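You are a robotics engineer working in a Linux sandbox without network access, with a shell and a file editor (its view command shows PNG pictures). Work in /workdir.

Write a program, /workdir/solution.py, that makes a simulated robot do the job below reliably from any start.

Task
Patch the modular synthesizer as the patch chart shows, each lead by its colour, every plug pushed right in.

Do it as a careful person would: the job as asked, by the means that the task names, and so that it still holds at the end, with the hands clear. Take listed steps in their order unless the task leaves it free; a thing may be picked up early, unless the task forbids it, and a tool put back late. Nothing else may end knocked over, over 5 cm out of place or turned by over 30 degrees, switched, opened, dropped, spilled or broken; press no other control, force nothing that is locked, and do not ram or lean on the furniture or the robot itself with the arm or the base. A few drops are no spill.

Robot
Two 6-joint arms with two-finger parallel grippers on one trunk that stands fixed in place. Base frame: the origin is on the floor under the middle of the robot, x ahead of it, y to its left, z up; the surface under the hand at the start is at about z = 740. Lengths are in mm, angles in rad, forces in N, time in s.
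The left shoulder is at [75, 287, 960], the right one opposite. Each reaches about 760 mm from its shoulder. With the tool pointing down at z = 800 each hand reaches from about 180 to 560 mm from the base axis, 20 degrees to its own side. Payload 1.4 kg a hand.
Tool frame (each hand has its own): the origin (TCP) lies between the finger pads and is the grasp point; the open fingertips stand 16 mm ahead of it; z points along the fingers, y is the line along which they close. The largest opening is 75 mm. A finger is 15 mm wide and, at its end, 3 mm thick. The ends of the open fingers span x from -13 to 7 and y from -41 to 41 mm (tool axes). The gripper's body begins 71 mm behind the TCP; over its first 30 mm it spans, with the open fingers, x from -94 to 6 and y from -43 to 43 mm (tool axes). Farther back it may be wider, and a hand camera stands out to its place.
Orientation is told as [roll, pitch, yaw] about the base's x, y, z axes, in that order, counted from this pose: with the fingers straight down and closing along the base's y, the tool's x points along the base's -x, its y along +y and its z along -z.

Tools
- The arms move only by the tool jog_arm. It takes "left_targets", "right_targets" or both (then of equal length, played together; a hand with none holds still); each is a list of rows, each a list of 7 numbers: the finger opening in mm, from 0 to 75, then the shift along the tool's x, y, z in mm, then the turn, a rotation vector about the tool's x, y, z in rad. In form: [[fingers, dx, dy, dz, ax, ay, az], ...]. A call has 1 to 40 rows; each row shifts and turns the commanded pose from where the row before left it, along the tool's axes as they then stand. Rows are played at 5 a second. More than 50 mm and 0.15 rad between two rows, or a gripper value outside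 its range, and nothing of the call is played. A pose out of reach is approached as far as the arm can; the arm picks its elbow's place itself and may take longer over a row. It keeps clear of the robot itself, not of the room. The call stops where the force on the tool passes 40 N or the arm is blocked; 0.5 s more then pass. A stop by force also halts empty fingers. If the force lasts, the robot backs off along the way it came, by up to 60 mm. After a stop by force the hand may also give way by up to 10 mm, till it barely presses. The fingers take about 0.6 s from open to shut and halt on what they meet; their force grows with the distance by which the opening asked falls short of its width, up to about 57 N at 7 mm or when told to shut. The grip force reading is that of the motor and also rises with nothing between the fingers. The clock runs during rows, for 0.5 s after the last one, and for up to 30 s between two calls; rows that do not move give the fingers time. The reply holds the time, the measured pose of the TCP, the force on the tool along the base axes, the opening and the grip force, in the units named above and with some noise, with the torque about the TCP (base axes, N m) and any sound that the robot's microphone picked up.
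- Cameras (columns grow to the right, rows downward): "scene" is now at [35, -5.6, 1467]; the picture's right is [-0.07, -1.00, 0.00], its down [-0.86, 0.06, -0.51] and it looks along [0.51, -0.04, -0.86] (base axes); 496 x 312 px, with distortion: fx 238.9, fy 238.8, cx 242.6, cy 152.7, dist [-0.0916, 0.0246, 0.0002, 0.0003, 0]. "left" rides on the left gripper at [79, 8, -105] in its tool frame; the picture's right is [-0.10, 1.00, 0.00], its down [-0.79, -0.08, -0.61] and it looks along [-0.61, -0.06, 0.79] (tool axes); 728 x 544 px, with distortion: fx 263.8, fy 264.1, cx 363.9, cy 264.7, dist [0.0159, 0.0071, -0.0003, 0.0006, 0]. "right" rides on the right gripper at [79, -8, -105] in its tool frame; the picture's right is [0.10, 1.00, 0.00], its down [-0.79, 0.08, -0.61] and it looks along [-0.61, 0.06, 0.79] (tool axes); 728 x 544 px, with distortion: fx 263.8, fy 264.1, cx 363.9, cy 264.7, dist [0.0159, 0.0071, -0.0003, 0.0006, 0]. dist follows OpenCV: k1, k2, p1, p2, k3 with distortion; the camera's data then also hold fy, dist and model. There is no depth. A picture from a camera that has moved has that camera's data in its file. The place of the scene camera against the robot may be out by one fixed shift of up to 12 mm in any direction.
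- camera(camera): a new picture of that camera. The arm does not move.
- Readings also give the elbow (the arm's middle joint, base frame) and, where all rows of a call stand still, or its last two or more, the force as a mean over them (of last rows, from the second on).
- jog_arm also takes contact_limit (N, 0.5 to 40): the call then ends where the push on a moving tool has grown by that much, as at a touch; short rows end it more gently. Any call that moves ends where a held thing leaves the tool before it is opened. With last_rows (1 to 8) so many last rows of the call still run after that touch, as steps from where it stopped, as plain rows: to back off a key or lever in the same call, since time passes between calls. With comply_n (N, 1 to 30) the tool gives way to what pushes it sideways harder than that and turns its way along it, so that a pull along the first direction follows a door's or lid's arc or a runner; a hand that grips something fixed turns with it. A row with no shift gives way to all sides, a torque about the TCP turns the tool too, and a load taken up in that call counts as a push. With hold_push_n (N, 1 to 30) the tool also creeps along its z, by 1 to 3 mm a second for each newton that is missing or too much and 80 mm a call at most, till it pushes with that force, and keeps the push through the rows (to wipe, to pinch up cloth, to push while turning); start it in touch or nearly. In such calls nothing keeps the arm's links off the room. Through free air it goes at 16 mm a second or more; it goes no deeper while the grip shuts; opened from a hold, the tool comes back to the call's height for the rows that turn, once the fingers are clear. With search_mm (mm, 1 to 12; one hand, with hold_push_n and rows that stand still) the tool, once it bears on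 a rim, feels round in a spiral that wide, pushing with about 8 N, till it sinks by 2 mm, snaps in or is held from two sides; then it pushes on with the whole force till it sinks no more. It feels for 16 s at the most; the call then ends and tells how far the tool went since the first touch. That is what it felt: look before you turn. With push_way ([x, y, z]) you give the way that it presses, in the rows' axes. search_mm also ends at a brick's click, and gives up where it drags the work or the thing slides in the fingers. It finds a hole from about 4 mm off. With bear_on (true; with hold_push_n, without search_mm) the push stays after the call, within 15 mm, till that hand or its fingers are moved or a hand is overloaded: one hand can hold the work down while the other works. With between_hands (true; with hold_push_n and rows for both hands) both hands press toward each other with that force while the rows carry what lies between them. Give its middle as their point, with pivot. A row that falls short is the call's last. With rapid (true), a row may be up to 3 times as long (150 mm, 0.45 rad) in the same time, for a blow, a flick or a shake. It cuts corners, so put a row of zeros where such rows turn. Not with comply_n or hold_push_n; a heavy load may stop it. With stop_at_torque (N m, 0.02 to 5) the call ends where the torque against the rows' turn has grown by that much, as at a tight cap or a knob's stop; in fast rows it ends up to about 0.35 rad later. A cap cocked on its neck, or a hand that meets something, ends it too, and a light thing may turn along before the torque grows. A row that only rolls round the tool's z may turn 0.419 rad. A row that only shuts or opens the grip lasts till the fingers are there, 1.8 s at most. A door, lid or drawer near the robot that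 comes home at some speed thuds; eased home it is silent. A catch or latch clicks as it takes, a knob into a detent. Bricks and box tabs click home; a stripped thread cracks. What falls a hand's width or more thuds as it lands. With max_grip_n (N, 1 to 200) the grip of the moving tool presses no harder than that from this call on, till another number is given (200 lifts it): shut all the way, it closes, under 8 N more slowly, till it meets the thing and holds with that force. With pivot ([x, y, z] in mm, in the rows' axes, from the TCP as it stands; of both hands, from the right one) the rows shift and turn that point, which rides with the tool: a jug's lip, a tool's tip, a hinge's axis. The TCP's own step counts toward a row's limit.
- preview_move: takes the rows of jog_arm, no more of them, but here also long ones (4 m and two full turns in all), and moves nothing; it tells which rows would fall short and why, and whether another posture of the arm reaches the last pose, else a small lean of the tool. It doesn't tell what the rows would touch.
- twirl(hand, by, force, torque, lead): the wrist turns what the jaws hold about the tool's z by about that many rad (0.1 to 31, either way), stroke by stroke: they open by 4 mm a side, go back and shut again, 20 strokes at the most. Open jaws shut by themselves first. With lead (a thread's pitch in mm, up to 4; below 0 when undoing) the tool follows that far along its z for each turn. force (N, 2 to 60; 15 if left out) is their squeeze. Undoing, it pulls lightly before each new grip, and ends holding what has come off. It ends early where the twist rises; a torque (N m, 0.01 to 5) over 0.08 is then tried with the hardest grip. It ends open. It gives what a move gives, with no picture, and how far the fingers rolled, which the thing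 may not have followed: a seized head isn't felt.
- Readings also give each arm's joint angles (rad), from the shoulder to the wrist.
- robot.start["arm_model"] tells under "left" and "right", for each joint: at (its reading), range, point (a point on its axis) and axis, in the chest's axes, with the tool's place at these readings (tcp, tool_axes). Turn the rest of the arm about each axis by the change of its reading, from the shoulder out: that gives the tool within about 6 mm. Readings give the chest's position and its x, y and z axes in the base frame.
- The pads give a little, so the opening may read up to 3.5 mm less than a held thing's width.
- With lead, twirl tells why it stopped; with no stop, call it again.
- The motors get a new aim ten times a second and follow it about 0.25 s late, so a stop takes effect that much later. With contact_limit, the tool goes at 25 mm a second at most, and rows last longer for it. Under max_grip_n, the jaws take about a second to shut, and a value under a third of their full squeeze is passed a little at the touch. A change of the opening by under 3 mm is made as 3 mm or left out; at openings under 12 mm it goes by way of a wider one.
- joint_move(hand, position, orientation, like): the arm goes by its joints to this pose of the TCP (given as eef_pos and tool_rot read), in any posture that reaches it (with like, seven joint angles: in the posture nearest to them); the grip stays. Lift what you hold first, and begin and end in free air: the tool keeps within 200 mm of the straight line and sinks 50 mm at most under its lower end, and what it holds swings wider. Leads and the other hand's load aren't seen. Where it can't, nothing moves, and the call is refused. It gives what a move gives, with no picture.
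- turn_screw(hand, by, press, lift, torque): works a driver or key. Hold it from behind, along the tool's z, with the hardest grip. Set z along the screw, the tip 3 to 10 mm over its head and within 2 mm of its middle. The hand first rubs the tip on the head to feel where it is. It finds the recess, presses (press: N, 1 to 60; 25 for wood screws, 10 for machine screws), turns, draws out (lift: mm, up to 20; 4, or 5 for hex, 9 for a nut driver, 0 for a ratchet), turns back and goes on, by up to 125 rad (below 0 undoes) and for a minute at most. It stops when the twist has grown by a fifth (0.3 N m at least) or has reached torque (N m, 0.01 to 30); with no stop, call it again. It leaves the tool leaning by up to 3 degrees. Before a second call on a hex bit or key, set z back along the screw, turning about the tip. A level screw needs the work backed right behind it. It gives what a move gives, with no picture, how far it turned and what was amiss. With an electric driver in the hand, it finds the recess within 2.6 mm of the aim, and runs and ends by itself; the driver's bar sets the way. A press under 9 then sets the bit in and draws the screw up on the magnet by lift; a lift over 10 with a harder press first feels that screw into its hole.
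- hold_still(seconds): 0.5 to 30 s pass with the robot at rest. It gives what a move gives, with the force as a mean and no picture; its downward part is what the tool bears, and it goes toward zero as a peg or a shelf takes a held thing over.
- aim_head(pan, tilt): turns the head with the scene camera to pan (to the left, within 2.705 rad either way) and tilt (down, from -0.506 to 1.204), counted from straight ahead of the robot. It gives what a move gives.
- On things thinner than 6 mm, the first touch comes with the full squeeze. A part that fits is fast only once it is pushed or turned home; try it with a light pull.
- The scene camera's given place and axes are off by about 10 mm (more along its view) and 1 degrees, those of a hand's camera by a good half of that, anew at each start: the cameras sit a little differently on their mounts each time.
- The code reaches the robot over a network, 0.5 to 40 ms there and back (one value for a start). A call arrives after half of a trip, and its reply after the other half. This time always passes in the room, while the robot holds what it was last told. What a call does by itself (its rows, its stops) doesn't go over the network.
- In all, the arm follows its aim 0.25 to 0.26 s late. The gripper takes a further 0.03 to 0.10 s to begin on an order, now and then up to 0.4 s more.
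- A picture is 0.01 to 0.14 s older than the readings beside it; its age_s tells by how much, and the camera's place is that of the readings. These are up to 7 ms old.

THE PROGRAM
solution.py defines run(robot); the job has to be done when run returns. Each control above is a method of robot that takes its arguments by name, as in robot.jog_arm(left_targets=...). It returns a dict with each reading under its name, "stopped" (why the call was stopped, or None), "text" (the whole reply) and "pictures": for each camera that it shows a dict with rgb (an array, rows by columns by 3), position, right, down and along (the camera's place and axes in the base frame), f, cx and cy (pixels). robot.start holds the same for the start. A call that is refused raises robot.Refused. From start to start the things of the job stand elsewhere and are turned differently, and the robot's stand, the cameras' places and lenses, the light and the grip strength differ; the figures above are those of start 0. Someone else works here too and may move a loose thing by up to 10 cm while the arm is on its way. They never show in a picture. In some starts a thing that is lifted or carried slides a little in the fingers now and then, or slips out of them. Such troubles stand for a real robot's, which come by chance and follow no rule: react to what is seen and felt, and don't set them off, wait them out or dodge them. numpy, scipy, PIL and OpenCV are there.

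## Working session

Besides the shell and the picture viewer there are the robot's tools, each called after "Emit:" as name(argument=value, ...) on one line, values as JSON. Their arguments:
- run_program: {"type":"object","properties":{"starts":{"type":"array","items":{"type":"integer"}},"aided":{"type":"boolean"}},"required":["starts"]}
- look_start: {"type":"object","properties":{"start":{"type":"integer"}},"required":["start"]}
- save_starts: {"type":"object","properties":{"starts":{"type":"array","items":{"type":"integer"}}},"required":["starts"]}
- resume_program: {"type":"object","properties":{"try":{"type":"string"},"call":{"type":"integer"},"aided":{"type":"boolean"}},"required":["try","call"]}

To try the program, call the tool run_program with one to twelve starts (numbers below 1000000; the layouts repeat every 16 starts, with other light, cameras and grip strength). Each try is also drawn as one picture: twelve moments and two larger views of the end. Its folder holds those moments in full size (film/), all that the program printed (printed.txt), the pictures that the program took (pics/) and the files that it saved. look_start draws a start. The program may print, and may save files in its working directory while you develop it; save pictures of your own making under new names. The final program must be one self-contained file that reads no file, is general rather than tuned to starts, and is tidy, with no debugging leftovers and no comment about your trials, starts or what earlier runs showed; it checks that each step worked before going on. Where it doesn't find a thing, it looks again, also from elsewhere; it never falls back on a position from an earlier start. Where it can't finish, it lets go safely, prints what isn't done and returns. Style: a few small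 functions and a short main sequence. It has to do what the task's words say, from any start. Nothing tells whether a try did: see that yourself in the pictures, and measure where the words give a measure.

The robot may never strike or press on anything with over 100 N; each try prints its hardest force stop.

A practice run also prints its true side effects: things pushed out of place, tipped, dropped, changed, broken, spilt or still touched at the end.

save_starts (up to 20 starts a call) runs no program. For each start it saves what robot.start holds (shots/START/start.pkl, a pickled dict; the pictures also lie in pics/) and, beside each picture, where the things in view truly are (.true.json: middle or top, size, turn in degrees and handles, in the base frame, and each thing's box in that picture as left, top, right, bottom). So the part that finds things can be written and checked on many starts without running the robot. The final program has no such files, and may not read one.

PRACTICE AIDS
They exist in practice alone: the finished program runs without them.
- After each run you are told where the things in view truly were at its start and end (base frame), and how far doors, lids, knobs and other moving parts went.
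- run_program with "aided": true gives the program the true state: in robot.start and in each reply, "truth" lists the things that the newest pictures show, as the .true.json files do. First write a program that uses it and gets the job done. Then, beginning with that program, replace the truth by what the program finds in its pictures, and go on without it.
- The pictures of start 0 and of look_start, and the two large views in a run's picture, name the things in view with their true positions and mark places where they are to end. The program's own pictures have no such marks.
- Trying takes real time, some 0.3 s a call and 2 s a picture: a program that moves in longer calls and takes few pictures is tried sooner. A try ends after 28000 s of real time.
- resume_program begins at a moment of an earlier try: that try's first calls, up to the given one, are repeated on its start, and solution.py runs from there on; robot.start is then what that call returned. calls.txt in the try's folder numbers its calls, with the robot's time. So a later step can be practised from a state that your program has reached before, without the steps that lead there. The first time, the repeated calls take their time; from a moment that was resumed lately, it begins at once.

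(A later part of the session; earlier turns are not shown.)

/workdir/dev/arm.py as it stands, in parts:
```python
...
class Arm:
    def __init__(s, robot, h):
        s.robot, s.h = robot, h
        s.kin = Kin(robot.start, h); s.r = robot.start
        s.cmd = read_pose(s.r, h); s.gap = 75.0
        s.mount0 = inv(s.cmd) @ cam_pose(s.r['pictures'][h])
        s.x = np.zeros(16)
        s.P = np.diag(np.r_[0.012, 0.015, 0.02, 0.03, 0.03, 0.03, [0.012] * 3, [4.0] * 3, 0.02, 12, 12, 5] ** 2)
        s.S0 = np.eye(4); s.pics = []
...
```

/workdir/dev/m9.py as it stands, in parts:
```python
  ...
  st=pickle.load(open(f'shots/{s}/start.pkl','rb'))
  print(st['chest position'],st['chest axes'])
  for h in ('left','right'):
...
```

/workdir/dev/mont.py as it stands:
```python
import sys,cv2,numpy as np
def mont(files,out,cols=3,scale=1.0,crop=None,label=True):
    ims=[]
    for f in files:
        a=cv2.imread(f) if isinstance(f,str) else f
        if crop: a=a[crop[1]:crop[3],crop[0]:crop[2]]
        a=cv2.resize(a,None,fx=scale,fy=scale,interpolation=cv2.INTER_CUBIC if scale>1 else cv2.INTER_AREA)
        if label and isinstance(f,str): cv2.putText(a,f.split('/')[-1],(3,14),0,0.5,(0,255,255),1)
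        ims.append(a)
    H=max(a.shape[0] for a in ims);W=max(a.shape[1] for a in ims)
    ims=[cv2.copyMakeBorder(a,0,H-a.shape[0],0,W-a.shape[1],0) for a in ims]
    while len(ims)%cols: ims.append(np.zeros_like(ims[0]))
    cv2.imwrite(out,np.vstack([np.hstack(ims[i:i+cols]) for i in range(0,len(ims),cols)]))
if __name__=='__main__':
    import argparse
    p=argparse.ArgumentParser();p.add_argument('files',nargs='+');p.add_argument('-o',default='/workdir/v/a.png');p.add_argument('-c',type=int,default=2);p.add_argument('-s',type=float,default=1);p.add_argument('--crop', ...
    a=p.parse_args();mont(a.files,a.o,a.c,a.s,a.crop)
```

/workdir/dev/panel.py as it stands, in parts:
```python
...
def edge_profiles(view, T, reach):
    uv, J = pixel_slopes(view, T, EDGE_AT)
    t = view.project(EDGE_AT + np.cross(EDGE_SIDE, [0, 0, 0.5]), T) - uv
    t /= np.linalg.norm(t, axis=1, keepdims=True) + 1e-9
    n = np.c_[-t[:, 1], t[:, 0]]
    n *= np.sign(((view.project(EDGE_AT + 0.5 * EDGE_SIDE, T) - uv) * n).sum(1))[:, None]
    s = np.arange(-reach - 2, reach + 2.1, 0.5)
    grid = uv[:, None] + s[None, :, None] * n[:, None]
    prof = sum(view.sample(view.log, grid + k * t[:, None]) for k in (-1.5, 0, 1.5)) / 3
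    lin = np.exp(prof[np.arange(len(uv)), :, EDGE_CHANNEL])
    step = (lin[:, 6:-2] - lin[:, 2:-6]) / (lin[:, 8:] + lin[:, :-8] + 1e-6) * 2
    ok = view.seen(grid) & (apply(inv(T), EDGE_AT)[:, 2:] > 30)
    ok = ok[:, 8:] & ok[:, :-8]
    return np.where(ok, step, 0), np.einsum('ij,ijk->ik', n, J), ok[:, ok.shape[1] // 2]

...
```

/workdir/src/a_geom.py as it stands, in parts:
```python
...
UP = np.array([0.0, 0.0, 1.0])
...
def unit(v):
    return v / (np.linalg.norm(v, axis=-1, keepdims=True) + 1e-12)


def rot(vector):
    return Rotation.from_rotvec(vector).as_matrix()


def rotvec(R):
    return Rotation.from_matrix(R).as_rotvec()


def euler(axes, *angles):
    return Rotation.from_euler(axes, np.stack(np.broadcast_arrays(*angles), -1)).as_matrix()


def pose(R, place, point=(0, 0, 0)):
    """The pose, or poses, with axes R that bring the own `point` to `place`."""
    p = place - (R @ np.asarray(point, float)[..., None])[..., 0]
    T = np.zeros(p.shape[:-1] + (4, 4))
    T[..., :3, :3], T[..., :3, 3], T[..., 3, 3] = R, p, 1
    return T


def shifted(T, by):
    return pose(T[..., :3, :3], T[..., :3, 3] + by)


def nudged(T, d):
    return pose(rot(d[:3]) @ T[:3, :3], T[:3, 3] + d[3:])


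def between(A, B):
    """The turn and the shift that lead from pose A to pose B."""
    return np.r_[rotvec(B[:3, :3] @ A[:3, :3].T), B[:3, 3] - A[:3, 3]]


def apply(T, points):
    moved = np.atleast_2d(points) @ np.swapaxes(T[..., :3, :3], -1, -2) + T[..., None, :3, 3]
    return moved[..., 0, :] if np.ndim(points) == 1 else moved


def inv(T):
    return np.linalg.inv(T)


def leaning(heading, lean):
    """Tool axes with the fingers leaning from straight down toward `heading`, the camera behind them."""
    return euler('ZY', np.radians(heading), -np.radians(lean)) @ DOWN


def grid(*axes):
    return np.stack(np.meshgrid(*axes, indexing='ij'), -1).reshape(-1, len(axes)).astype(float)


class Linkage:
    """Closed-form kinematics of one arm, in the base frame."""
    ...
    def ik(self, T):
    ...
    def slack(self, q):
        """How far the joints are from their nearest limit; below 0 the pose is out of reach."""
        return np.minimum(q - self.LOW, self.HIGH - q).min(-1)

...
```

View /workdir/v/a.png

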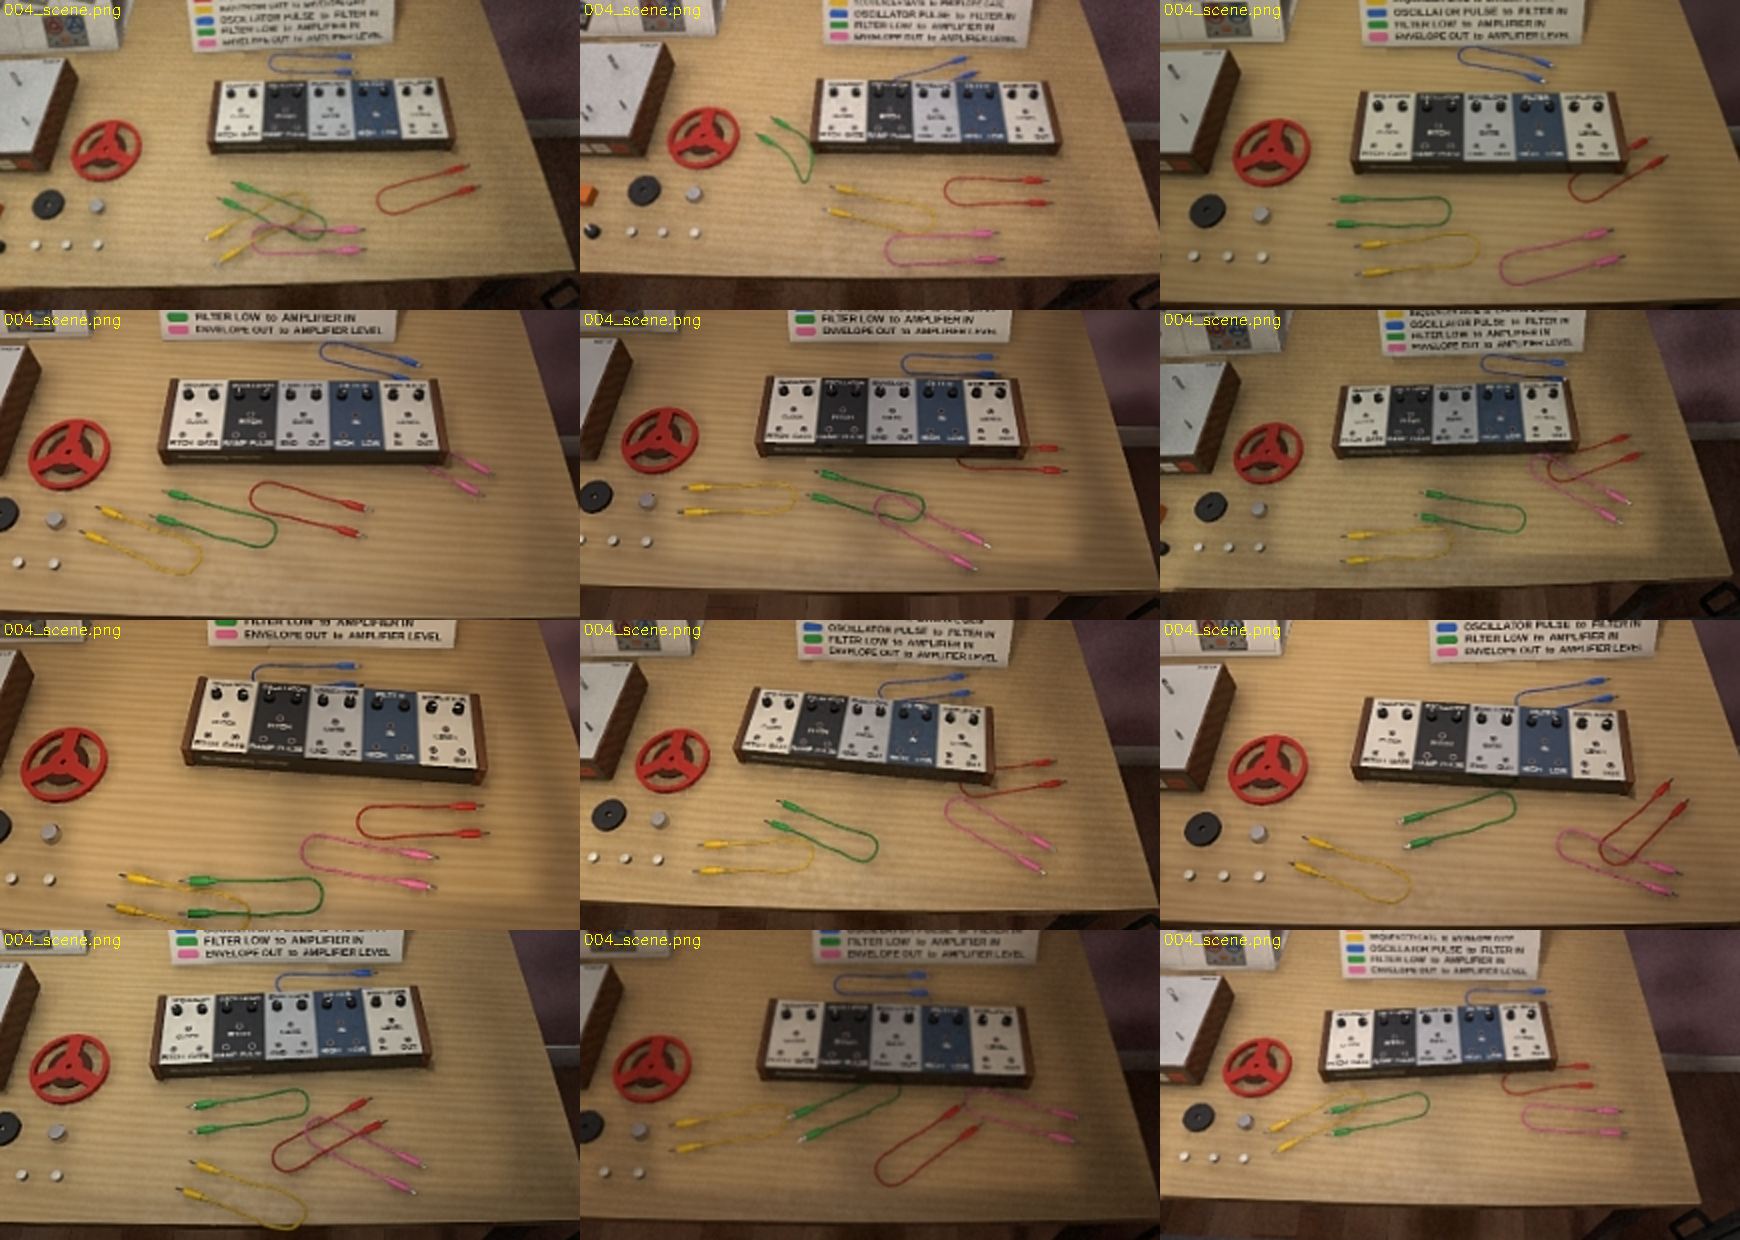

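```bash
cd /workdir
cat > src/b_world.py <<'E'


# ---------------------------------------------------------------- the synthesizer, the plugs and the gripper

PANEL_HEIGHT, TABLE, HALF_DEPTH = 786.0, -46.0, 64.25
JACKS = np.array([(x, 160 - 80 * module + y, 0.0) for module in range(5)
                  for x, y in ((-39.25, 20), (-39.25, -20), (-1.25, 0))])
RADIUS, SLEEVE, PIN = 5.5, 13.0, 27.0    # a plug's radius; from its sleeve's middle to the sleeve's end and the pin's tip
HOLD = np.array([0.0, 0.0, 12.0])        # where a plug is gripped, in the tool's frame
BEHIND = 4.0                             # how far that is behind the sleeve's middle

# Obstacles are boxes, from their lowest to their highest corner: table, case, knobs, chart.
FIXTURES = [((-2000, -2000, -500), (2000, 2000, TABLE)), ((-68, -215, -99), (68, 215, 2)),
            ((24, -190, -99), (44, 190, 16)), ((200, -250, -99), (400, 250, 300))]

# Sections through a finger: z, x of its back, thickness at the front and at the back.
FINGER = [(16, -8, 3, 3), (-10, -30, 8, 9), (-38, -60, 19, 27), (-50, -95, 23, 33), (-70, -95, 23, 33)]
HOUSING = [((-94, 6), (-50, 50), (-88, -70)), ((-79, -9), (-35, 35), (-200, -88)),
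           ((-9, 73), (-12, 12), (-128, -116)), ((73, 97), (-22, 22), (-128, -102))]


def gripper_blocks(gap):
    """The gripper as blocks of eight corners in the tool's frame; the camera and its stalk come last."""
    sections = np.array([[(6, 0, z), (6, front, z), (x, 0, z), (x, back, z)] for z, x, front, back in FINGER], float)
    finger = np.concatenate([sections[:-1], sections[1:]], 1) + [0, gap / 2, 0]
    return np.concatenate([finger, finger * [1, -1, 1], [grid(*box) for box in HOUSING]])


def gripper_points(gap):
    u = grid(*[np.linspace(0, 1, 4)] * 3)[:, None]
    weights = np.where(grid(*[(0, 1)] * 3), u, 1 - u).prod(-1)
    return (weights @ gripper_blocks(gap)).reshape(-1, 3)


def distance(points, boxes):
    """How far the points are outside the nearest box."""
    x, y, z = np.moveaxis(points, -1, 0)
    nearest = np.inf
    for (x0, y0, z0), (x1, y1, z1) in boxes:
        across = np.maximum(np.maximum(x0 - x, x - x1), np.maximum(y0 - y, y - y1))
        nearest = np.minimum(nearest, np.maximum(across, np.maximum(z0 - z, z - z1)))
    return nearest


def clearance(T, gap, boxes):
    """The room that the gripper has at the poses T. Its fingertips may touch."""
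    points = gripper_points(gap)
    return (distance(apply(T, points), boxes) + np.clip(points[:, 2] - 6, 0, None)).min(-1)
E
cat > src/c_view.py <<'E'


# ---------------------------------------------------------------- pictures and the panel in them

def camera_pose(picture):
    u, _, vt = np.linalg.svd(np.array([picture['right'], picture['down'], picture['along']]).T)
    return pose(u @ vt, np.array(picture['position']))


class View:
    """A picture, the pose T of its camera and a mask of what the robot itself doesn't hide."""

    def __init__(self, picture, T):
        self.T, self.lens = T, picture['dist']
        self.focal, self.centre = np.array([picture['f'], picture['fy']]), np.array([picture['cx'], picture['cy']])
        self.image = cv2.GaussianBlur(picture['rgb'].astype(np.float32), (0, 0), 0.7)
        self.log = np.log(self.image + 8)
        self.free = np.ones(self.image.shape[:2], np.float32)

    def project(self, points, T=None):
        x, y, z = np.moveaxis(apply(inv(self.T if T is None else T), points), -1, 0)
        x, y = x / np.maximum(z, 1), y / np.maximum(z, 1)
        k1, k2, p1, p2, _ = self.lens
        r2 = np.minimum(x * x + y * y, 4)
        swell = 1 + r2 * (k1 + k2 * r2) + 2 * (p1 * y + p2 * x)
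        return np.stack([x * swell + p2 * r2, y * swell + p1 * r2], -1) * self.focal + self.centre

    def slopes(self, points, T):
        """Where the points are seen, and how that changes as the camera turns and shifts."""
        at = self.project(points, T)
        return at, np.stack([self.project(points, nudged(T, d)) - at for d in 1e-4 * np.eye(6)], -1) / 1e-4

    def hide(self, blocks):
        for block in blocks:
            if apply(inv(self.T), block)[:, 2].min() > 5:
                outline = cv2.convexHull(self.project(block).clip(-3000, 3000).astype(np.int32))
                cv2.fillConvexPoly(self.free, outline, 0)
                cv2.polylines(self.free, [outline], True, 0, 3)


def sample(image, pixels):
    values = cv2.remap(image, pixels.reshape(-1, *pixels.shape[-2:]).astype(np.float32), None, cv2.INTER_LINEAR)
    return values.reshape(pixels.shape[:-1] + image.shape[2:])


def find_panel(view):
    """The panel's pose in the base frame by its pattern of light and dark modules, and how well that fits."""
    cell, cheek, modules = 4.0, (70, 45, 30), [(170, 155, 140), (150, 150, 155), (60, 75, 105), (55, 55, 60)]
    pattern = np.full((40, 108, 3), cheek, np.float32)
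    pattern[36:] = 150, 115, 70
    for i, shade in enumerate((0, 2, 1, 3, 0)):
        pattern[4:36, 4 + 20 * i:24 + 20 * i] = modules[shade]
    ground = grid(np.arange(100, 850, cell), np.arange(-800, 800, cell), [0]).reshape(-1, 400, 3)
    best = (-1, None)
    for yaw in np.radians(np.arange(-75, 76, 2.5)):
        frame = pose(rot(yaw * UP), PANEL_HEIGHT * UP)
        above = sample(view.log, view.project(apply(frame, ground)))
        _, fit, _, (col, row) = cv2.minMaxLoc(cv2.matchTemplate(above, np.log(pattern + 8), cv2.TM_CCOEFF_NORMED))
        if fit > best[0]:
            best = fit, pose(frame[:3, :3], apply(frame, ground[row, col] + cell * np.array([19.5, 53.5, 0])))
    return best


def panel_edges():
    """Points on the panel's edges, the way to their brighter side and the colour channel that shows it."""
    rows = [(x, y, 0, 0, side, 0, 0) for y, side in ((120, 1), (40, -1), (-40, 1), (-120, -1)) for x in range(-61, 62, 5)]
    for y in grid((160, 0, -160), range(-35, 36, 5)).sum(1):
        rows += [(-HALF_DEPTH, y, -1.5, 1, 0, 0, 2), (HALF_DEPTH, y, 0, -1, 0, 0, 2)]
    rows = np.array(rows)
    return rows[:, :3], rows[:, 3:6], rows[:, 6].astype(int)


EDGE_AT, EDGE_SIDE, EDGE_CHANNEL = panel_edges()


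def edge_profiles(view, T, reach):
    """The rise in brightness across each edge point, by half pixels; how the points move; which are in view."""
    at, slopes = view.slopes(EDGE_AT, T)
    along = unit(view.project(EDGE_AT + np.cross(EDGE_SIDE, 0.5 * UP), T) - at)
    across = along[:, ::-1] * [-1, 1]
    across *= np.sign(((view.project(EDGE_AT + 0.5 * EDGE_SIDE, T) - at) * across).sum(1, keepdims=True))
    line = at[:, None] + np.arange(-reach - 2, reach + 2.1, 0.5)[:, None] * across[:, None]
    profile = sum(sample(view.log, line + k * along[:, None]) for k in (-1.5, 0, 1.5)) / 3
    light = np.exp(profile[np.arange(len(at)), :, EDGE_CHANNEL])
    rise = 2 * (light[:, 6:-2] - light[:, 2:-6]) / (light[:, 8:] + light[:, :-8])
    seen = (sample(view.free, line) > 0.9) & (apply(inv(T), EDGE_AT)[:, 2:] > 30)
    seen = seen[:, 8:] & seen[:, :-8]
    return rise * seen, np.einsum('ij,ijk->ik', across, slopes), seen[:, 2 * reach]


def hole_centres(view, T):
    """The jacks whose holes show, and the holes' pixels."""
    offsets = grid(np.linspace(-4, 4, 33), np.linspace(-4, 4, 33), [0])
    radius = np.linalg.norm(offsets, axis=1)
    pixels = view.project(JACKS[:, None] + offsets, T)
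    light = sample(view.image, pixels).max(-1)
    rim, dark = np.percentile(light[:, radius > 3], 25, axis=1), light[:, radius < 2.5].min(1)
    size = np.linalg.svd(pixels[:, [32, -33]] - pixels[:, :1], compute_uv=False)[:, 1]
    shows = (sample(view.free, pixels) > 0.9).all(1) & (dark < 0.7 * rim) & (rim - dark > 8) & (size > 3.5)
    weight = (np.clip((dark + rim)[:, None] / 2 - light, 0, None) * (radius < 3.8))[shows, :, None]
    return JACKS[shows], (pixels[shows] * weight).sum(1) / weight.sum(1)


def climb(score, spread, rounds, count):
    """The offset from zero with the best score, by ever narrower random draws."""
    draw = np.random.default_rng(0)
    mean, cov = np.zeros(len(spread)), np.diag(np.square(spread))
    for step in range(rounds):
        tries = draw.multivariate_normal(mean, cov, count)
        best = tries[np.argsort(-score(tries, step))[:count // 12]]
        mean, cov = best.mean(0), 1.25 * np.cov(best.T) + 0.1 * cov
    return mean


def fit_camera(view, spread):
    """The camera's pose by the panel's edges and holes and its covariance, or None if the panel isn't there."""
    rise, slopes, _ = edge_profiles(view, view.T, 70)
    maps = [cv2.GaussianBlur(np.clip(rise - 0.08, 0, 0.3), (0, 1), blur) for blur in np.geomspace(20, 3, 12)]

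    def score(tries, step):
        return maps[step][np.arange(len(rise)), np.clip(np.rint(2 * tries @ slopes.T).astype(int) + 140, 0, 280)].sum(1)

    T = nudged(view.T, climb(score, spread, 12, 800))
    for reach in (8, 5, 4, 3, 2, 2):
        rise, slopes, seen = edge_profiles(view, T, reach + 1)
        peak = np.argmax(rise[:, 2:-2], 1) + 2
        a, b, c = (rise[np.arange(len(peak)), peak + i] for i in (-1, 0, 1))
        edge = (b > 0.15) & (b >= a) & (b >= c) & (a > 0) & (c > 0)
        jacks, holes = hole_centres(view, T) if reach <= 3 else (JACKS[:0], np.zeros((0, 2)))
        at, hole_slopes = view.slopes(jacks, T)
        A = np.vstack([slopes[edge], hole_slopes.reshape(-1, 6)])
        off = np.r_[((peak + 0.5 * (a - c) / np.minimum(a - 2 * b + c, -1e-6)) / 2 - reach - 1)[edge], (holes - at).ravel()]
        worth, d = np.r_[np.ones(edge.sum()), np.full(holes.size, 8)], np.zeros(6)
        for _ in range(5):
            weight = worth / (1 + ((off - A @ d) / (0.25 * reach)) ** 2) ** 2
            firmness = A.T @ (A * weight[:, None]) + np.diag(spread ** -2.0)
            d = np.linalg.solve(firmness, A.T @ (weight * off) - between(view.T, T) / spread ** 2)
        T = nudged(T, d)
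    fits = (np.abs(off - A @ d) < 0.8)[:edge.sum()].sum()
    view.fit = fits, seen.sum(), len(jacks)
    return (T, inv(firmness)) if fits > max(40, 0.6 * seen.sum()) else None
E
cat > dev/lib.py <<'E'
import glob,pickle,sys,time,os,json
sys.path.insert(0,'/workdir/dev')
for f in sorted(glob.glob('/workdir/src/[a-y]_*.py')): exec(compile(open(f).read(),f,'exec'))
from mont import mont
np.set_printoptions(precision=2,suppress=True,linewidth=170)
E
cat > dev/m12.py <<'E'
exec(open('dev/lib.py').read())
P={}
for s in range(16):
    st,r,p=pickle.load(open(glob.glob(f'runs/01[45]_start{s}/log.pkl')[0],'rb')); pic=p['pictures']['scene']
    t=time.time(); v=View(pic,camera_pose(pic)); fit,S=find_panel(v); t=time.time()-t
    tr=[(x['centre'],x['yaw']+90) for q in (st,p) for x in q['truth'] if 'synth' in x['name']][:1]
    v.T=inv(S)@v.T; f=fit_camera(v,np.repeat([0.01,15],3)); S2=camera_pose(pic)@inv(f[0]) if f else S*0
    print(s,round(fit,2),S[:3,3],round(np.degrees(rotvec(S[:3,:3])[2]),1),tr,round(t,2),v.fit,S2[:3,3],np.degrees(np.arctan2(S2[1,0],S2[0,0])).round(1))
    if tr: S=pose(rot(np.radians(tr[0][1])*UP),np.r_[tr[0][0][:2],786])
    P[s]=S
pickle.dump(P,open('dev/panels.pkl','wb'))
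E
python3 dev/m12.py
```

```text
0 0.83 [530. -46. 786.] 0.0 [([536.0, -40.0, 770.0], -1.0)] 2.61 (np.int64(178), np.int64(190), 0) [533.82 -44.1  782.62] 0.5
1 0.84 [526. -86. 786.] 0.0 [] 2.58 (np.int64(153), np.int64(190), 0) [526.04 -86.87 789.  ] -0.4
2 0.83 [494. -38. 786.] 0.0 [] 2.55 (np.int64(178), np.int64(190), 0) [487.89 -37.25 798.55] -0.2
3 0.8 [520.37  48.74 786.  ] 2.5 [([525.0, 36.0, 771.0], 2.0)] 2.65 (np.int64(189), np.int64(190), 0) [515.74  46.38 798.52] 2.2
4 0.81 [538.   2. 786.] 0.0 [([539.0, 2.0, 770.0], 0.0)] 2.52 (np.int64(190), np.int64(190), 0) [535.57   3.86 792.05] -0.3
5 0.82 [546. -10. 786.] 0.0 [([525.0, -19.0, 770.0], 0.0)] 2.45 (np.int64(190), np.int64(190), 0) [546.16  -9.71 789.15] -0.4
6 0.8 [537.56 113.56 786.  ] 2.5 [] 2.55 (np.int64(162), np.int64(190), 0) [530.86 110.87 800.23] 2.7
7 0.81 [537.75  17.47 786.  ] 2.5 [] 2.53 (np.int64(189), np.int64(190), 0) [539.62  20.06 791.66] 2.0
8 0.79 [540.46 -41.26 786.  ] -5.0 [] 2.5 (np.int64(190), np.int64(190), 0) [534.47 -42.65 801.3 ] -4.8
9 0.75 [562.  62. 786.] 0.0 [] 2.71 (np.int64(171), np.int64(190), 0) [549.73  57.79 809.13] 0.6
10 0.75 [527.16  36.19 786.  ] -5.0 [] 2.48 (np.int64(190), np.int64(190), 0) [516.77  33.19 811.22] -5.8
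11 0.82 [512.55 -44.4  786.  ] -2.5 [] 2.58 (np.int64(189), np.int64(190), 0) [514.83 -43.74 786.09] -3.4
12 0.81 [557.56  22.34 786.  ] 2.5 [([545.0, 15.0, 770.0], 3.0)] 2.49 (np.int64(172), np.int64(190), 0) [556.39  24.1  793.07] 2.8
13 0.82 [533.75 -17.3  786.  ] -2.5 [([525.0, -30.0, 770.0], -2.0)] 2.67 (np.int64(189), np.int64(190), 0) [536.73 -15.6  787.48] -2.2
14 0.71 [493.06 335.58 786.  ] 50.0 [([487.0, 326.0, 770.0], 50.0)] 2.53 (np.int64(189), np.int64(190), 0) [477.01 321.04 822.3 ] 49.7
15 0.82 [536.18  53.44 786.  ] 2.5 [([541.0, 29.0, 770.0], 4.0)] 2.88 (np.int64(165), np.int64(190), 0) [535.94  52.46 792.55] 3.2
```

```bash
cd /workdir && cat > dev/layouts.py <<'E'
PANELS=pickle.load(open('/workdir/dev/panels.pkl','rb'))
def true_plugs(s):
    out={}
    st,r,p=pickle.load(open(glob.glob(f'/workdir/runs/01[45]_start{s}/log.pkl')[0],'rb'))
    for t in st['truth']+p['truth']:
        if t['name'].endswith(' plug'):
            h=np.radians(t['yaw']+90); a=np.array([np.cos(h),np.sin(h),0]); c=np.array(t['centre'])+2*a; c[2]=745.5
            L=out.setdefault(t['name'].split()[0],[])
            if all(np.linalg.norm(c-x[0])>5 for x in L): L.append((c,a))
    if s==15: out['blue']=[(np.array([690,-185,745.5]),np.array([0,-1.,0]))]
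    for k,L in out.items():
        if len(L)==1: c,a=L[0]; L.append((c+42*np.cross(a,UP),a))
    return out
E
cat > dev/m13.py <<'E'
exec(open('dev/lib.py').read()); exec(open('dev/layouts.py').read())
PATCH={'red':(0,5),'yellow':(1,8),'blue':(4,11),'green':(10,12),'pink':(7,14)}
def frame(a):
    y=unit(np.cross(UP,a)) ; return np.stack([np.cross(y,a),y,a],1)
def grasps(c,a,G):
    R=frame(a)@euler('ZXY',*np.radians(G[:,:3]*[1,1,-1]).T)
    return pose(R,c-G[:,3:]*a,HOLD)
GF=grid(range(-30,31,10),[0],[58,62,66],[4])
GR=grid(range(-30,31,10),[-45,-30,-15,0,15,30,45],range(58,145,12),[-4,4,20])
for s in range(16):
    S=PANELS[s]; print('--',s,S[:3,3])
    for col,L in true_plugs(s).items():
        txt=[]; anyok=False
        for c,a in L:
            c=apply(inv(S),c); a=S[:3,:3].T@a; t=f'({c[0]:.0f},{c[1]:.0f},{np.degrees(np.arctan2(a[1],a[0])):.0f})'; direct=False
            for side,nm in ((1,'L'),(-1,'R')):
                k=Linkage(side); T=grasps(c,a,GF); sl=k.slack(k.ik(S@T)); cl=clearance(T,24,FIXTURES)
                ok=(sl>0.03)&(cl>1)
                if ok.any():
                    ins=[]
                    for j in PATCH[col]:
                        Ti=pose(leaning(np.arange(-90,91,10),58),JACKS[j]+17*UP,HOLD); o=(k.slack(k.ik(S@Ti))>0.05)&(clearance(Ti,11,FIXTURES)>4); ins.append(int(o.sum()))
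                    t+=f' {nm}:{ok.sum()}{ins}'; direct|=ins[0]>0
            if not direct:
                for side,nm in ((1,'L'),(-1,'R')):
                    k=Linkage(side); T=grasps(c,a,GR); sl=k.slack(k.ik(S@T)); i=np.nonzero(sl>0.02)[0]
                    if len(i):
                        cl=clearance(T[i],30,FIXTURES); i=i[cl>0]; cl=cl[cl>0]
                        if len(i): b=np.argmin(np.abs(GR[i,0])*1.5+np.abs(GR[i,1])+GR[i,3]); t+=f' reloc{nm}:{len(i)} {GR[i[b]]} cl{cl[b]:.0f}'
            anyok|=direct; txt.append(t)
        if not anyok or col=='red': print('   ',col,' | '.join(txt))
E
time python3 dev/m13.py
```

```text
-- 0 [536. -40. 786.]
    red (-102,-220,-75) | (-142,-231,-75)
    yellow (-252,171,122) | (-215,195,121)
    blue (165,-43,-94) | (123,-40,-94)
    green (-159,176,65) | (-129,155,68)
    pink (-210,-27,-90) | (-243,-25,-87)
-- 1 [526. -86. 786.]
    red (-120,-178,-92) | (-162,-177,-92)
    yellow (-178,161,76) | (-137,151,76)
    blue (153,-76,-68) | (114,-91,-68)
    green (-38,296,58) | (-3,273,58)
    pink (-214,-80,-87) | (-256,-81,-88)
-- 2 [494. -38. 786.]
    red (10,-260,-62) | (-28,-279,-62)
    yellow (-205,174,97) | (-164,179,97)
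    blue (184,-115,-118) | (147,-96,-118)
    green (-132,223,90) | (-90,223,90)
    pink (-149,-163,-77) | (-190,-173,-77)
-- 3 [525.  36. 786.]
    red (-68,-293,-105) | (-101,-285,-101)
    yellow (-228,227,59) | (-192,205,59)
    blue (26,-269,-75) | (-11,-280,-76)
    green (-147,163,104) | (-107,174,104)
    pink (-206,-279,-105) | (-247,-267,-105)
-- 4 [539.   2. 786.]
    red (-135,-81,-107) | (-175,-69,-106)
    yellow (-186,299,70) | (-147,284,70)
    blue (143,-188,-115) | (105,-170,-115)
    green (-157,200,75) | (-117,189,75)
    pink (-71,-275,-124) | (-106,-252,-124)
-- 5 [525. -19. 786.]
    red (-44,-265,-94) | (-86,-262,-94)
    yellow (-164,307,93) | (-122,310,93)
    blue (156,-180,-91) | (114,-179,-91)
    green (-137,115,75) | (-96,103,75)
    pink (-205,-125,-118) | (-241,-105,-119)
-- 6 [537.56 113.56 786.  ]
    red (-35,-350,-96) | (-77,-346,-94)
    yellow (-232,235,68) | (-193,219,68)
    blue (145,-138,-84) | (104,-141,-84)
    green (-154,74,110) | (-115,88,110)
    pink (-186,-282,-120) | (-223,-261,-120)
-- 7 [537.75  17.47 786.  ]
    red (-47,-298,-76) | (-88,-309,-76)
    yellow (-243,181,92) | (-201,182,92)
    blue (141,-215,-103) | (100,-205,-103)
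    green (-176,65,76) | (-135,54,76)
    pink (-166,-263,-126) | (-198,-239,-129)
-- 8 [540.46 -41.26 786.  ]
    red (-100,-188,-84) | (-142,-192,-84)
    yellow (-290,257,84) | (-248,253,84)
    blue (147,-7,-85) | (105,-11,-85)
    green (-286,164,96) | (-243,172,96)
    pink (-180,-121,-96) | (-222,-116,-96)
-- 9 [562.  62. 786.]
    red (-130,-215,-74) | (-162,-220,-73)
    yellow (-275,193,117) | (-237,213,117)
    blue (130,-72,-104) | (89,-62,-104)
    green (-162,224,92) | (-120,226,92)
    pink (-155,-303,-91) | (-197,-302,-90)
-- 10 [527.16  36.19 786.  ]
    red (-5,-316,-76) | (-45,-327,-75)
    yellow (-250,209,99) | (-209,215,99)
    blue (179,-164,-76) | (138,-174,-76)
    green (-165,120,75) | (-129,109,72)
    pink (-156,-300,-117) | (-194,-280,-117)
-- 11 [512.55 -44.4  786.  ]
    red (-45,-272,-46) | (-81,-292,-48)
    yellow (-199,273,72) | (-159,261,72)
    blue (172,-190,-76) | (132,-201,-76)
    green (-154,110,110) | (-115,124,110)
    pink (-181,-255,-110) | (-213,-242,-109)
-- 12 [545.  15. 786.]
    red (-124,-99,-64) | (-163,-117,-66)
    yellow (-251,150,68) | (-212,134,68)
    blue (137,-140,-92) | (95,-139,-92)
    green (-155,136,97) | (-113,142,97)
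    pink (-221,-164,-122) | (-258,-143,-121)
-- 13 [525. -30. 786.]
    red (-107,-92,-53) | (-141,-118,-53)
    yellow (-185,313,105) | (-145,323,105)
    blue (172,-45,-88) | (130,-47,-88)
    green (-156,124,119) | (-120,145,119)
    pink (-110,-273,-106) | (-151,-260,-106)
-- 14 [487. 326. 786.]
    red (-116,-257,-125) | (-150,-232,-127)
    yellow (-230,112,104) | (-189,123,104)
    blue (163,-105,-91) | (122,-105,-91)
    green (-76,271,102) | (-37,283,106)
    pink (-186,-53,-110) | (-225,-39,-110)
-- 15 [541.  29. 786.]
    red (-57,-275,-93) | (-99,-272,-93)
    yellow (-190,268,118) | (-153,288,118)
    green (-168,177,101) | (-124,184,100)
    pink (-154,-305,-97) | (-194,-299,-97)
    blue (134,-224,-94) | (92,-221,-94)
real	0m2.815s
user	0m2.921s
sys	0m0.092s
```

```bash
cd /workdir && sed -i 's/y=unit(np.cross(UP,a))/y=unit(np.cross(a,UP))/' dev/m13.py && time python3 dev/m13.py
```

```text
-- 0 [536. -40. 786.]
    red (-102,-220,-75) R:5[8, 8] | (-142,-231,-75) R:5[8, 8]
    blue (165,-43,-94) | (123,-40,-94)
-- 1 [526. -86. 786.]
    red (-120,-178,-92) R:1[9, 10] | (-162,-177,-92) R:5[9, 10]
    blue (153,-76,-68) relocR:12 [ 30. -15.  82.  -4.] cl1 | (114,-91,-68)
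    green (-38,296,58) relocL:250 [ 0.  0. 82. -4.] cl1 | (-3,273,58) relocL:168 [ 0.  0. 94. -4.] cl2
-- 2 [494. -38. 786.]
    red (10,-260,-62) relocR:118 [  0. -15.  94.  -4.] cl2 | (-28,-279,-62) relocR:178 [  0. -15.  94.  -4.] cl11
    blue (184,-115,-118) relocR:1 [ 30.  30. 118.  -4.] cl1 | (147,-96,-118) relocR:36 [ 10.   0. 118.  -4.] cl3
-- 3 [525.  36. 786.]
    red (-68,-293,-105) relocR:424 [ 0.  0. 82. -4.] cl2 | (-101,-285,-101) relocR:499 [ 0.  0. 82. -4.] cl1
    blue (26,-269,-75) relocR:142 [ 0.  0. 94. -4.] cl3 | (-11,-280,-76) relocR:216 [ 0.  0. 94. -4.] cl9
-- 4 [539.   2. 786.]
    red (-135,-81,-107) relocL:138 [  0. -15.  94.  -4.] cl11 relocR:558 [ 0.  0. 82. -4.] cl3 | (-175,-69,-106) L:1[16, 12] R:2[7, 8]
    blue (143,-188,-115) relocR:25 [ 10.   0. 130.  -4.] cl3 | (105,-170,-115) relocR:6 [  0. -45. 118.   4.] cl0
    pink (-71,-275,-124) relocR:443 [ 0.  0. 94. -4.] cl8 | (-106,-252,-124) relocL:1 [30.  0. 94. 20.] cl1 relocR:472 [ 0.  0. 94. -4.] cl9
-- 5 [525. -19. 786.]
    red (-44,-265,-94) relocR:226 [ 0.  0. 94. -4.] cl5 | (-86,-262,-94) relocR:326 [ 0.  0. 94. -4.] cl5
    blue (156,-180,-91) relocR:24 [ 10. -30. 130.  -4.] cl3 | (114,-179,-91) relocR:12 [  0. -45. 118.  -4.] cl2
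-- 6 [537.56 113.56 786.  ]
    red (-35,-350,-96) R:3[0, 5] relocR:419 [ 0.  0. 58. -4.] cl3 | (-77,-346,-94) R:3[0, 5] relocR:496 [ 0.  0. 58. -4.] cl3
    blue (145,-138,-84) | (104,-141,-84)
-- 7 [537.75  17.47 786.  ]
    red (-47,-298,-76) relocR:261 [ 0.  0. 82. -4.] cl1 | (-88,-309,-76) R:2[6, 8]
    blue (141,-215,-103) relocR:22 [ 10. -15. 130.  -4.] cl3 | (100,-205,-103)
-- 8 [540.46 -41.26 786.  ]
    red (-100,-188,-84) R:1[7, 8] | (-142,-192,-84) R:5[7, 8]
    blue (147,-7,-85) | (105,-11,-85)
-- 9 [562.  62. 786.]
    red (-130,-215,-74) R:5[3, 6] | (-162,-220,-73) R:5[3, 6]
    blue (130,-72,-104) | (89,-62,-104)
-- 10 [527.16  36.19 786.  ]
    red (-5,-316,-76) relocR:308 [ 0.  0. 82. -4.] cl6 | (-45,-327,-75) relocR:359 [ 0.  0. 82. -4.] cl6
    blue (179,-164,-76) relocR:4 [30.  0. 94. -4.] cl1 | (138,-174,-76) relocR:43 [ 20.   0. 106.  -4.] cl3
-- 11 [512.55 -44.4  786.  ]
    red (-45,-272,-46) relocR:117 [  0. -30.  94.  -4.] cl6 | (-81,-292,-48) relocR:175 [  0. -15.  58.  -4.] cl3
    blue (172,-190,-76) relocR:20 [20. 15. 94. -4.] cl0 | (132,-201,-76) relocR:67 [ 20.   0. 106.  -4.] cl3
-- 12 [545.  15. 786.]
    red (-124,-99,-64) R:5[7, 8] | (-163,-117,-66) R:5[7, 8]
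    blue (137,-140,-92) relocR:2 [ 10. -30. 130.  -4.] cl0 | (95,-139,-92)
-- 13 [525. -30. 786.]
    red (-107,-92,-53) R:5[7, 8] | (-141,-118,-53) R:5[7, 8]
    blue (172,-45,-88) | (130,-47,-88) relocR:2 [ 20.   0. 118.  -4.] cl1
    green (-156,124,119) relocL:635 [ 0.  0. 82. -4.] cl6 relocR:174 [ 0.  0. 82. -4.] cl6 | (-120,145,119) relocL:456 [ 0.  0. 94. -4.] cl2 relocR:105 [-10.   0.  82.  -4.] cl1
-- 14 [487. 326. 786.]
    red (-116,-257,-125) relocL:31 [ 20. -15.  82.  -4.] cl3 relocR:8 [ 10. -45. 130.  -4.] cl3 | (-150,-232,-127) relocL:67 [ 10. -15.  82.  -4.] cl7 relocR:62 [  0. -30. 130.  -4.] cl7
    blue (163,-105,-91) | (122,-105,-91) relocL:20 [ 10. -15.  58.  -4.] cl0
    green (-76,271,102) relocL:219 [ 0.  0. 94. -4.] cl11 | (-37,283,106) relocL:312 [ 0.  0. 94. -4.] cl11
    pink (-186,-53,-110) relocL:130 [  0. -30.  70.  -4.] cl1 relocR:205 [  0.   0. 130.  -4.] cl7 | (-225,-39,-110) relocL:146 [  0. -30.  58.  -4.] cl3 relocR:316 [  0.   0. 106.  -4.] cl10
-- 15 [541.  29. 786.]
    red (-57,-275,-93) relocR:271 [ 0.  0. 94. -4.] cl11 | (-99,-272,-93) relocR:405 [ 0.  0. 94. -4.] cl11
    blue (134,-224,-94) relocR:12 [ 10. -30. 130.  -4.] cl3 | (92,-221,-94) relocR:3 [-10. -30. 142.  -4.] cl2
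real	0m6.751s
user	0m5.485s
sys	0m1.460s
```

```bash
cd /workdir && cat > dev/m14.py <<'E'
exec(open('dev/lib.py').read()); exec(open('dev/layouts.py').read())
def frame(a):
    y=unit(np.cross(a,UP)) ; return np.stack([np.cross(y,a),y,a],1)
def grasps(c,a,G):
    R=frame(a)@euler('ZXY',*np.radians(G[:,:3]*[1,1,-1]).T)
    return pose(R,c-G[:,3:]*a,HOLD)
def reach(k,T):
    q=k.ik(T); b=q[:,2]-k.BEND
    D=np.sqrt(264**2+252.25**2+2*264*252.25*np.where(b>0,np.cos(b),1-b))
    qq=q.copy(); qq[:,2]=1
    return np.minimum(509-D,k.slack(qq)*200)
for s in range(16):
    S=PANELS[s]; txt=''
    for c,a in true_plugs(s)['blue']:
        c=apply(inv(S),c); a=S[:3,:3].T@a; txt+=f'\n   ({c[0]:.0f},{c[1]:.0f},{np.degrees(np.arctan2(a[1],a[0])):.0f})'
        for side,nm,ss in ((-1,'R',[-6]),(1,'L',[110])):
            k=Linkage(side); G=grid(range(-35,36,5),range(-60,61,10),range(50,152,5),ss)
            T=grasps(c,a,G); roll=np.degrees(np.arcsin(np.abs(T[:,2,1]))); r=reach(k,S@T); i=np.nonzero((r>-30)&(roll<27))[0]
            if len(i):
                m=np.minimum(clearance(shifted(T[i],3*UP),26,FIXTURES),r[i]); b=np.argmax(m); txt+=f' {nm} m={m[b]:.0f} {G[i[b]]} roll {roll[i[b]]:.0f}'
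    print(s,txt)
E
time python3 dev/m14.py
```

```text
0 
   (165,-43,-94) R m=3 [ 20. -10. 135.  -6.] roll 20 L m=-27 [ 25.  20.  65. 110.] roll 23
   (123,-40,-94) R m=1 [ 20.   0. 120.  -6.] roll 20 L m=-4 [ 35. -40.  95. 110.] roll 26
1 
   (153,-76,-68) R m=5 [ 30. -30.  90.  -6.] roll 26 L m=-16 [ 25. -20.  65. 110.] roll 23
   (114,-91,-68) R m=3 [  5. -60. 115.  -6.] roll 2 L m=-22 [ 35. -40.  50. 110.] roll 26
2 
   (184,-115,-118) R m=5 [ 30.  30. 115.  -6.] roll 26 L m=-38 [ 35. -50. 125. 110.] roll 22
   (147,-96,-118) R m=8 [  5.  10. 130.  -6.] roll 5 L m=-26 [ 35. -60. 105. 110.] roll 17
3 
   (26,-269,-75) R m=13 [  0. -20. 100.  -6.] roll 0 L m=-39 [ 20. -40.  75. 110.] roll 15
   (-11,-280,-76) R m=14 [  0. -20.  95.  -6.] roll 0 L m=-28 [ 35. -40. 100. 110.] roll 26
4 
   (143,-188,-115) R m=10 [  0. -40. 130.  -6.] roll 0
   (105,-170,-115) R m=5 [-15. -60. 130.  -6.] roll 7 L m=-46 [ 10. -60. 150. 110.] roll 5
5 
   (156,-180,-91) R m=7 [  0. -60. 140.  -6.] roll 0
   (114,-179,-91) R m=7 [-25. -60. 145.  -6.] roll 12 L m=-16 [ 25.   0.  55. 110.] roll 25
6 
   (145,-138,-84) R m=-2 [ 10. -50. 135.  -6.] roll 6 L m=1 [ 35. -40.  85. 110.] roll 26
   (104,-141,-84) R m=-3 [-20. -50. 150.  -6.] roll 13 L m=-9 [ 35. -60.  75. 110.] roll 17
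7 
   (141,-215,-103) R m=10 [  0. -60. 130.  -6.] roll 0
   (100,-205,-103) R m=3 [-35. -60. 150.  -6.] roll 17 L m=-46 [ 35. -60. 110. 110.] roll 17
8 
   (147,-7,-85) R m=2 [ 20. -10. 135.  -6.] roll 20 L m=-13 [ 35. -40.  95. 110.] roll 26
   (105,-11,-85) R m=-2 [  0. -60. 125.  -6.] roll 0 L m=-11 [ 35. -60.  85. 110.] roll 17
9 
   (130,-72,-104) R m=-10 [ 25.   0. 130.  -6.] roll 25 L m=-13 [ 25.  30.  70. 110.] roll 21
   (89,-62,-104) R m=-10 [-15. -60. 140.  -6.] roll 7 L m=-3 [ 35. -50.  90. 110.] roll 22
10 
   (179,-164,-76) R m=4 [ 25. -20. 110.  -6.] roll 23 L m=-17 [ 25.   0.  55. 110.] roll 25
   (138,-174,-76) R m=9 [  0. -50. 135.  -6.] roll 0 L m=-15 [ 25. -10.  80. 110.] roll 25
11 
   (172,-190,-76) R m=6 [ 25. -10.  85.  -6.] roll 25
   (132,-201,-76) R m=10 [  0. -50. 130.  -6.] roll 0 L m=-29 [ 25. -10.  50. 110.] roll 25
12 
   (137,-140,-92) R m=4 [  0. -40. 140.  -6.] roll 0 L m=-20 [ 25.  10.  60. 110.] roll 25
   (95,-139,-92) R m=-4 [-30. -60. 150.  -6.] roll 14 L m=-12 [ 25. -10.  70. 110.] roll 25
13 
   (172,-45,-88) R m=3 [ 20. -20. 130.  -6.] roll 19 L m=-8 [ 25.  10.  65. 110.] roll 25
   (130,-47,-88) R m=5 [ 20.   0. 120.  -6.] roll 20 L m=-4 [ 35. -50.  90. 110.] roll 22
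14 
   (163,-105,-91) L m=4 [ 25. -20. 105. 110.] roll 23
   (122,-105,-91) L m=12 [  5. -10.  85. 110.] roll 5
15 
   (134,-224,-94) R m=9 [  0. -60. 130.  -6.] roll 0
   (92,-221,-94) R m=6 [-10. -40. 140.  -6.] roll 8 L m=-22 [ 25.   0.  65. 110.] roll 25
real	0m4.741s
user	0m4.170s
sys	0m0.729s
```

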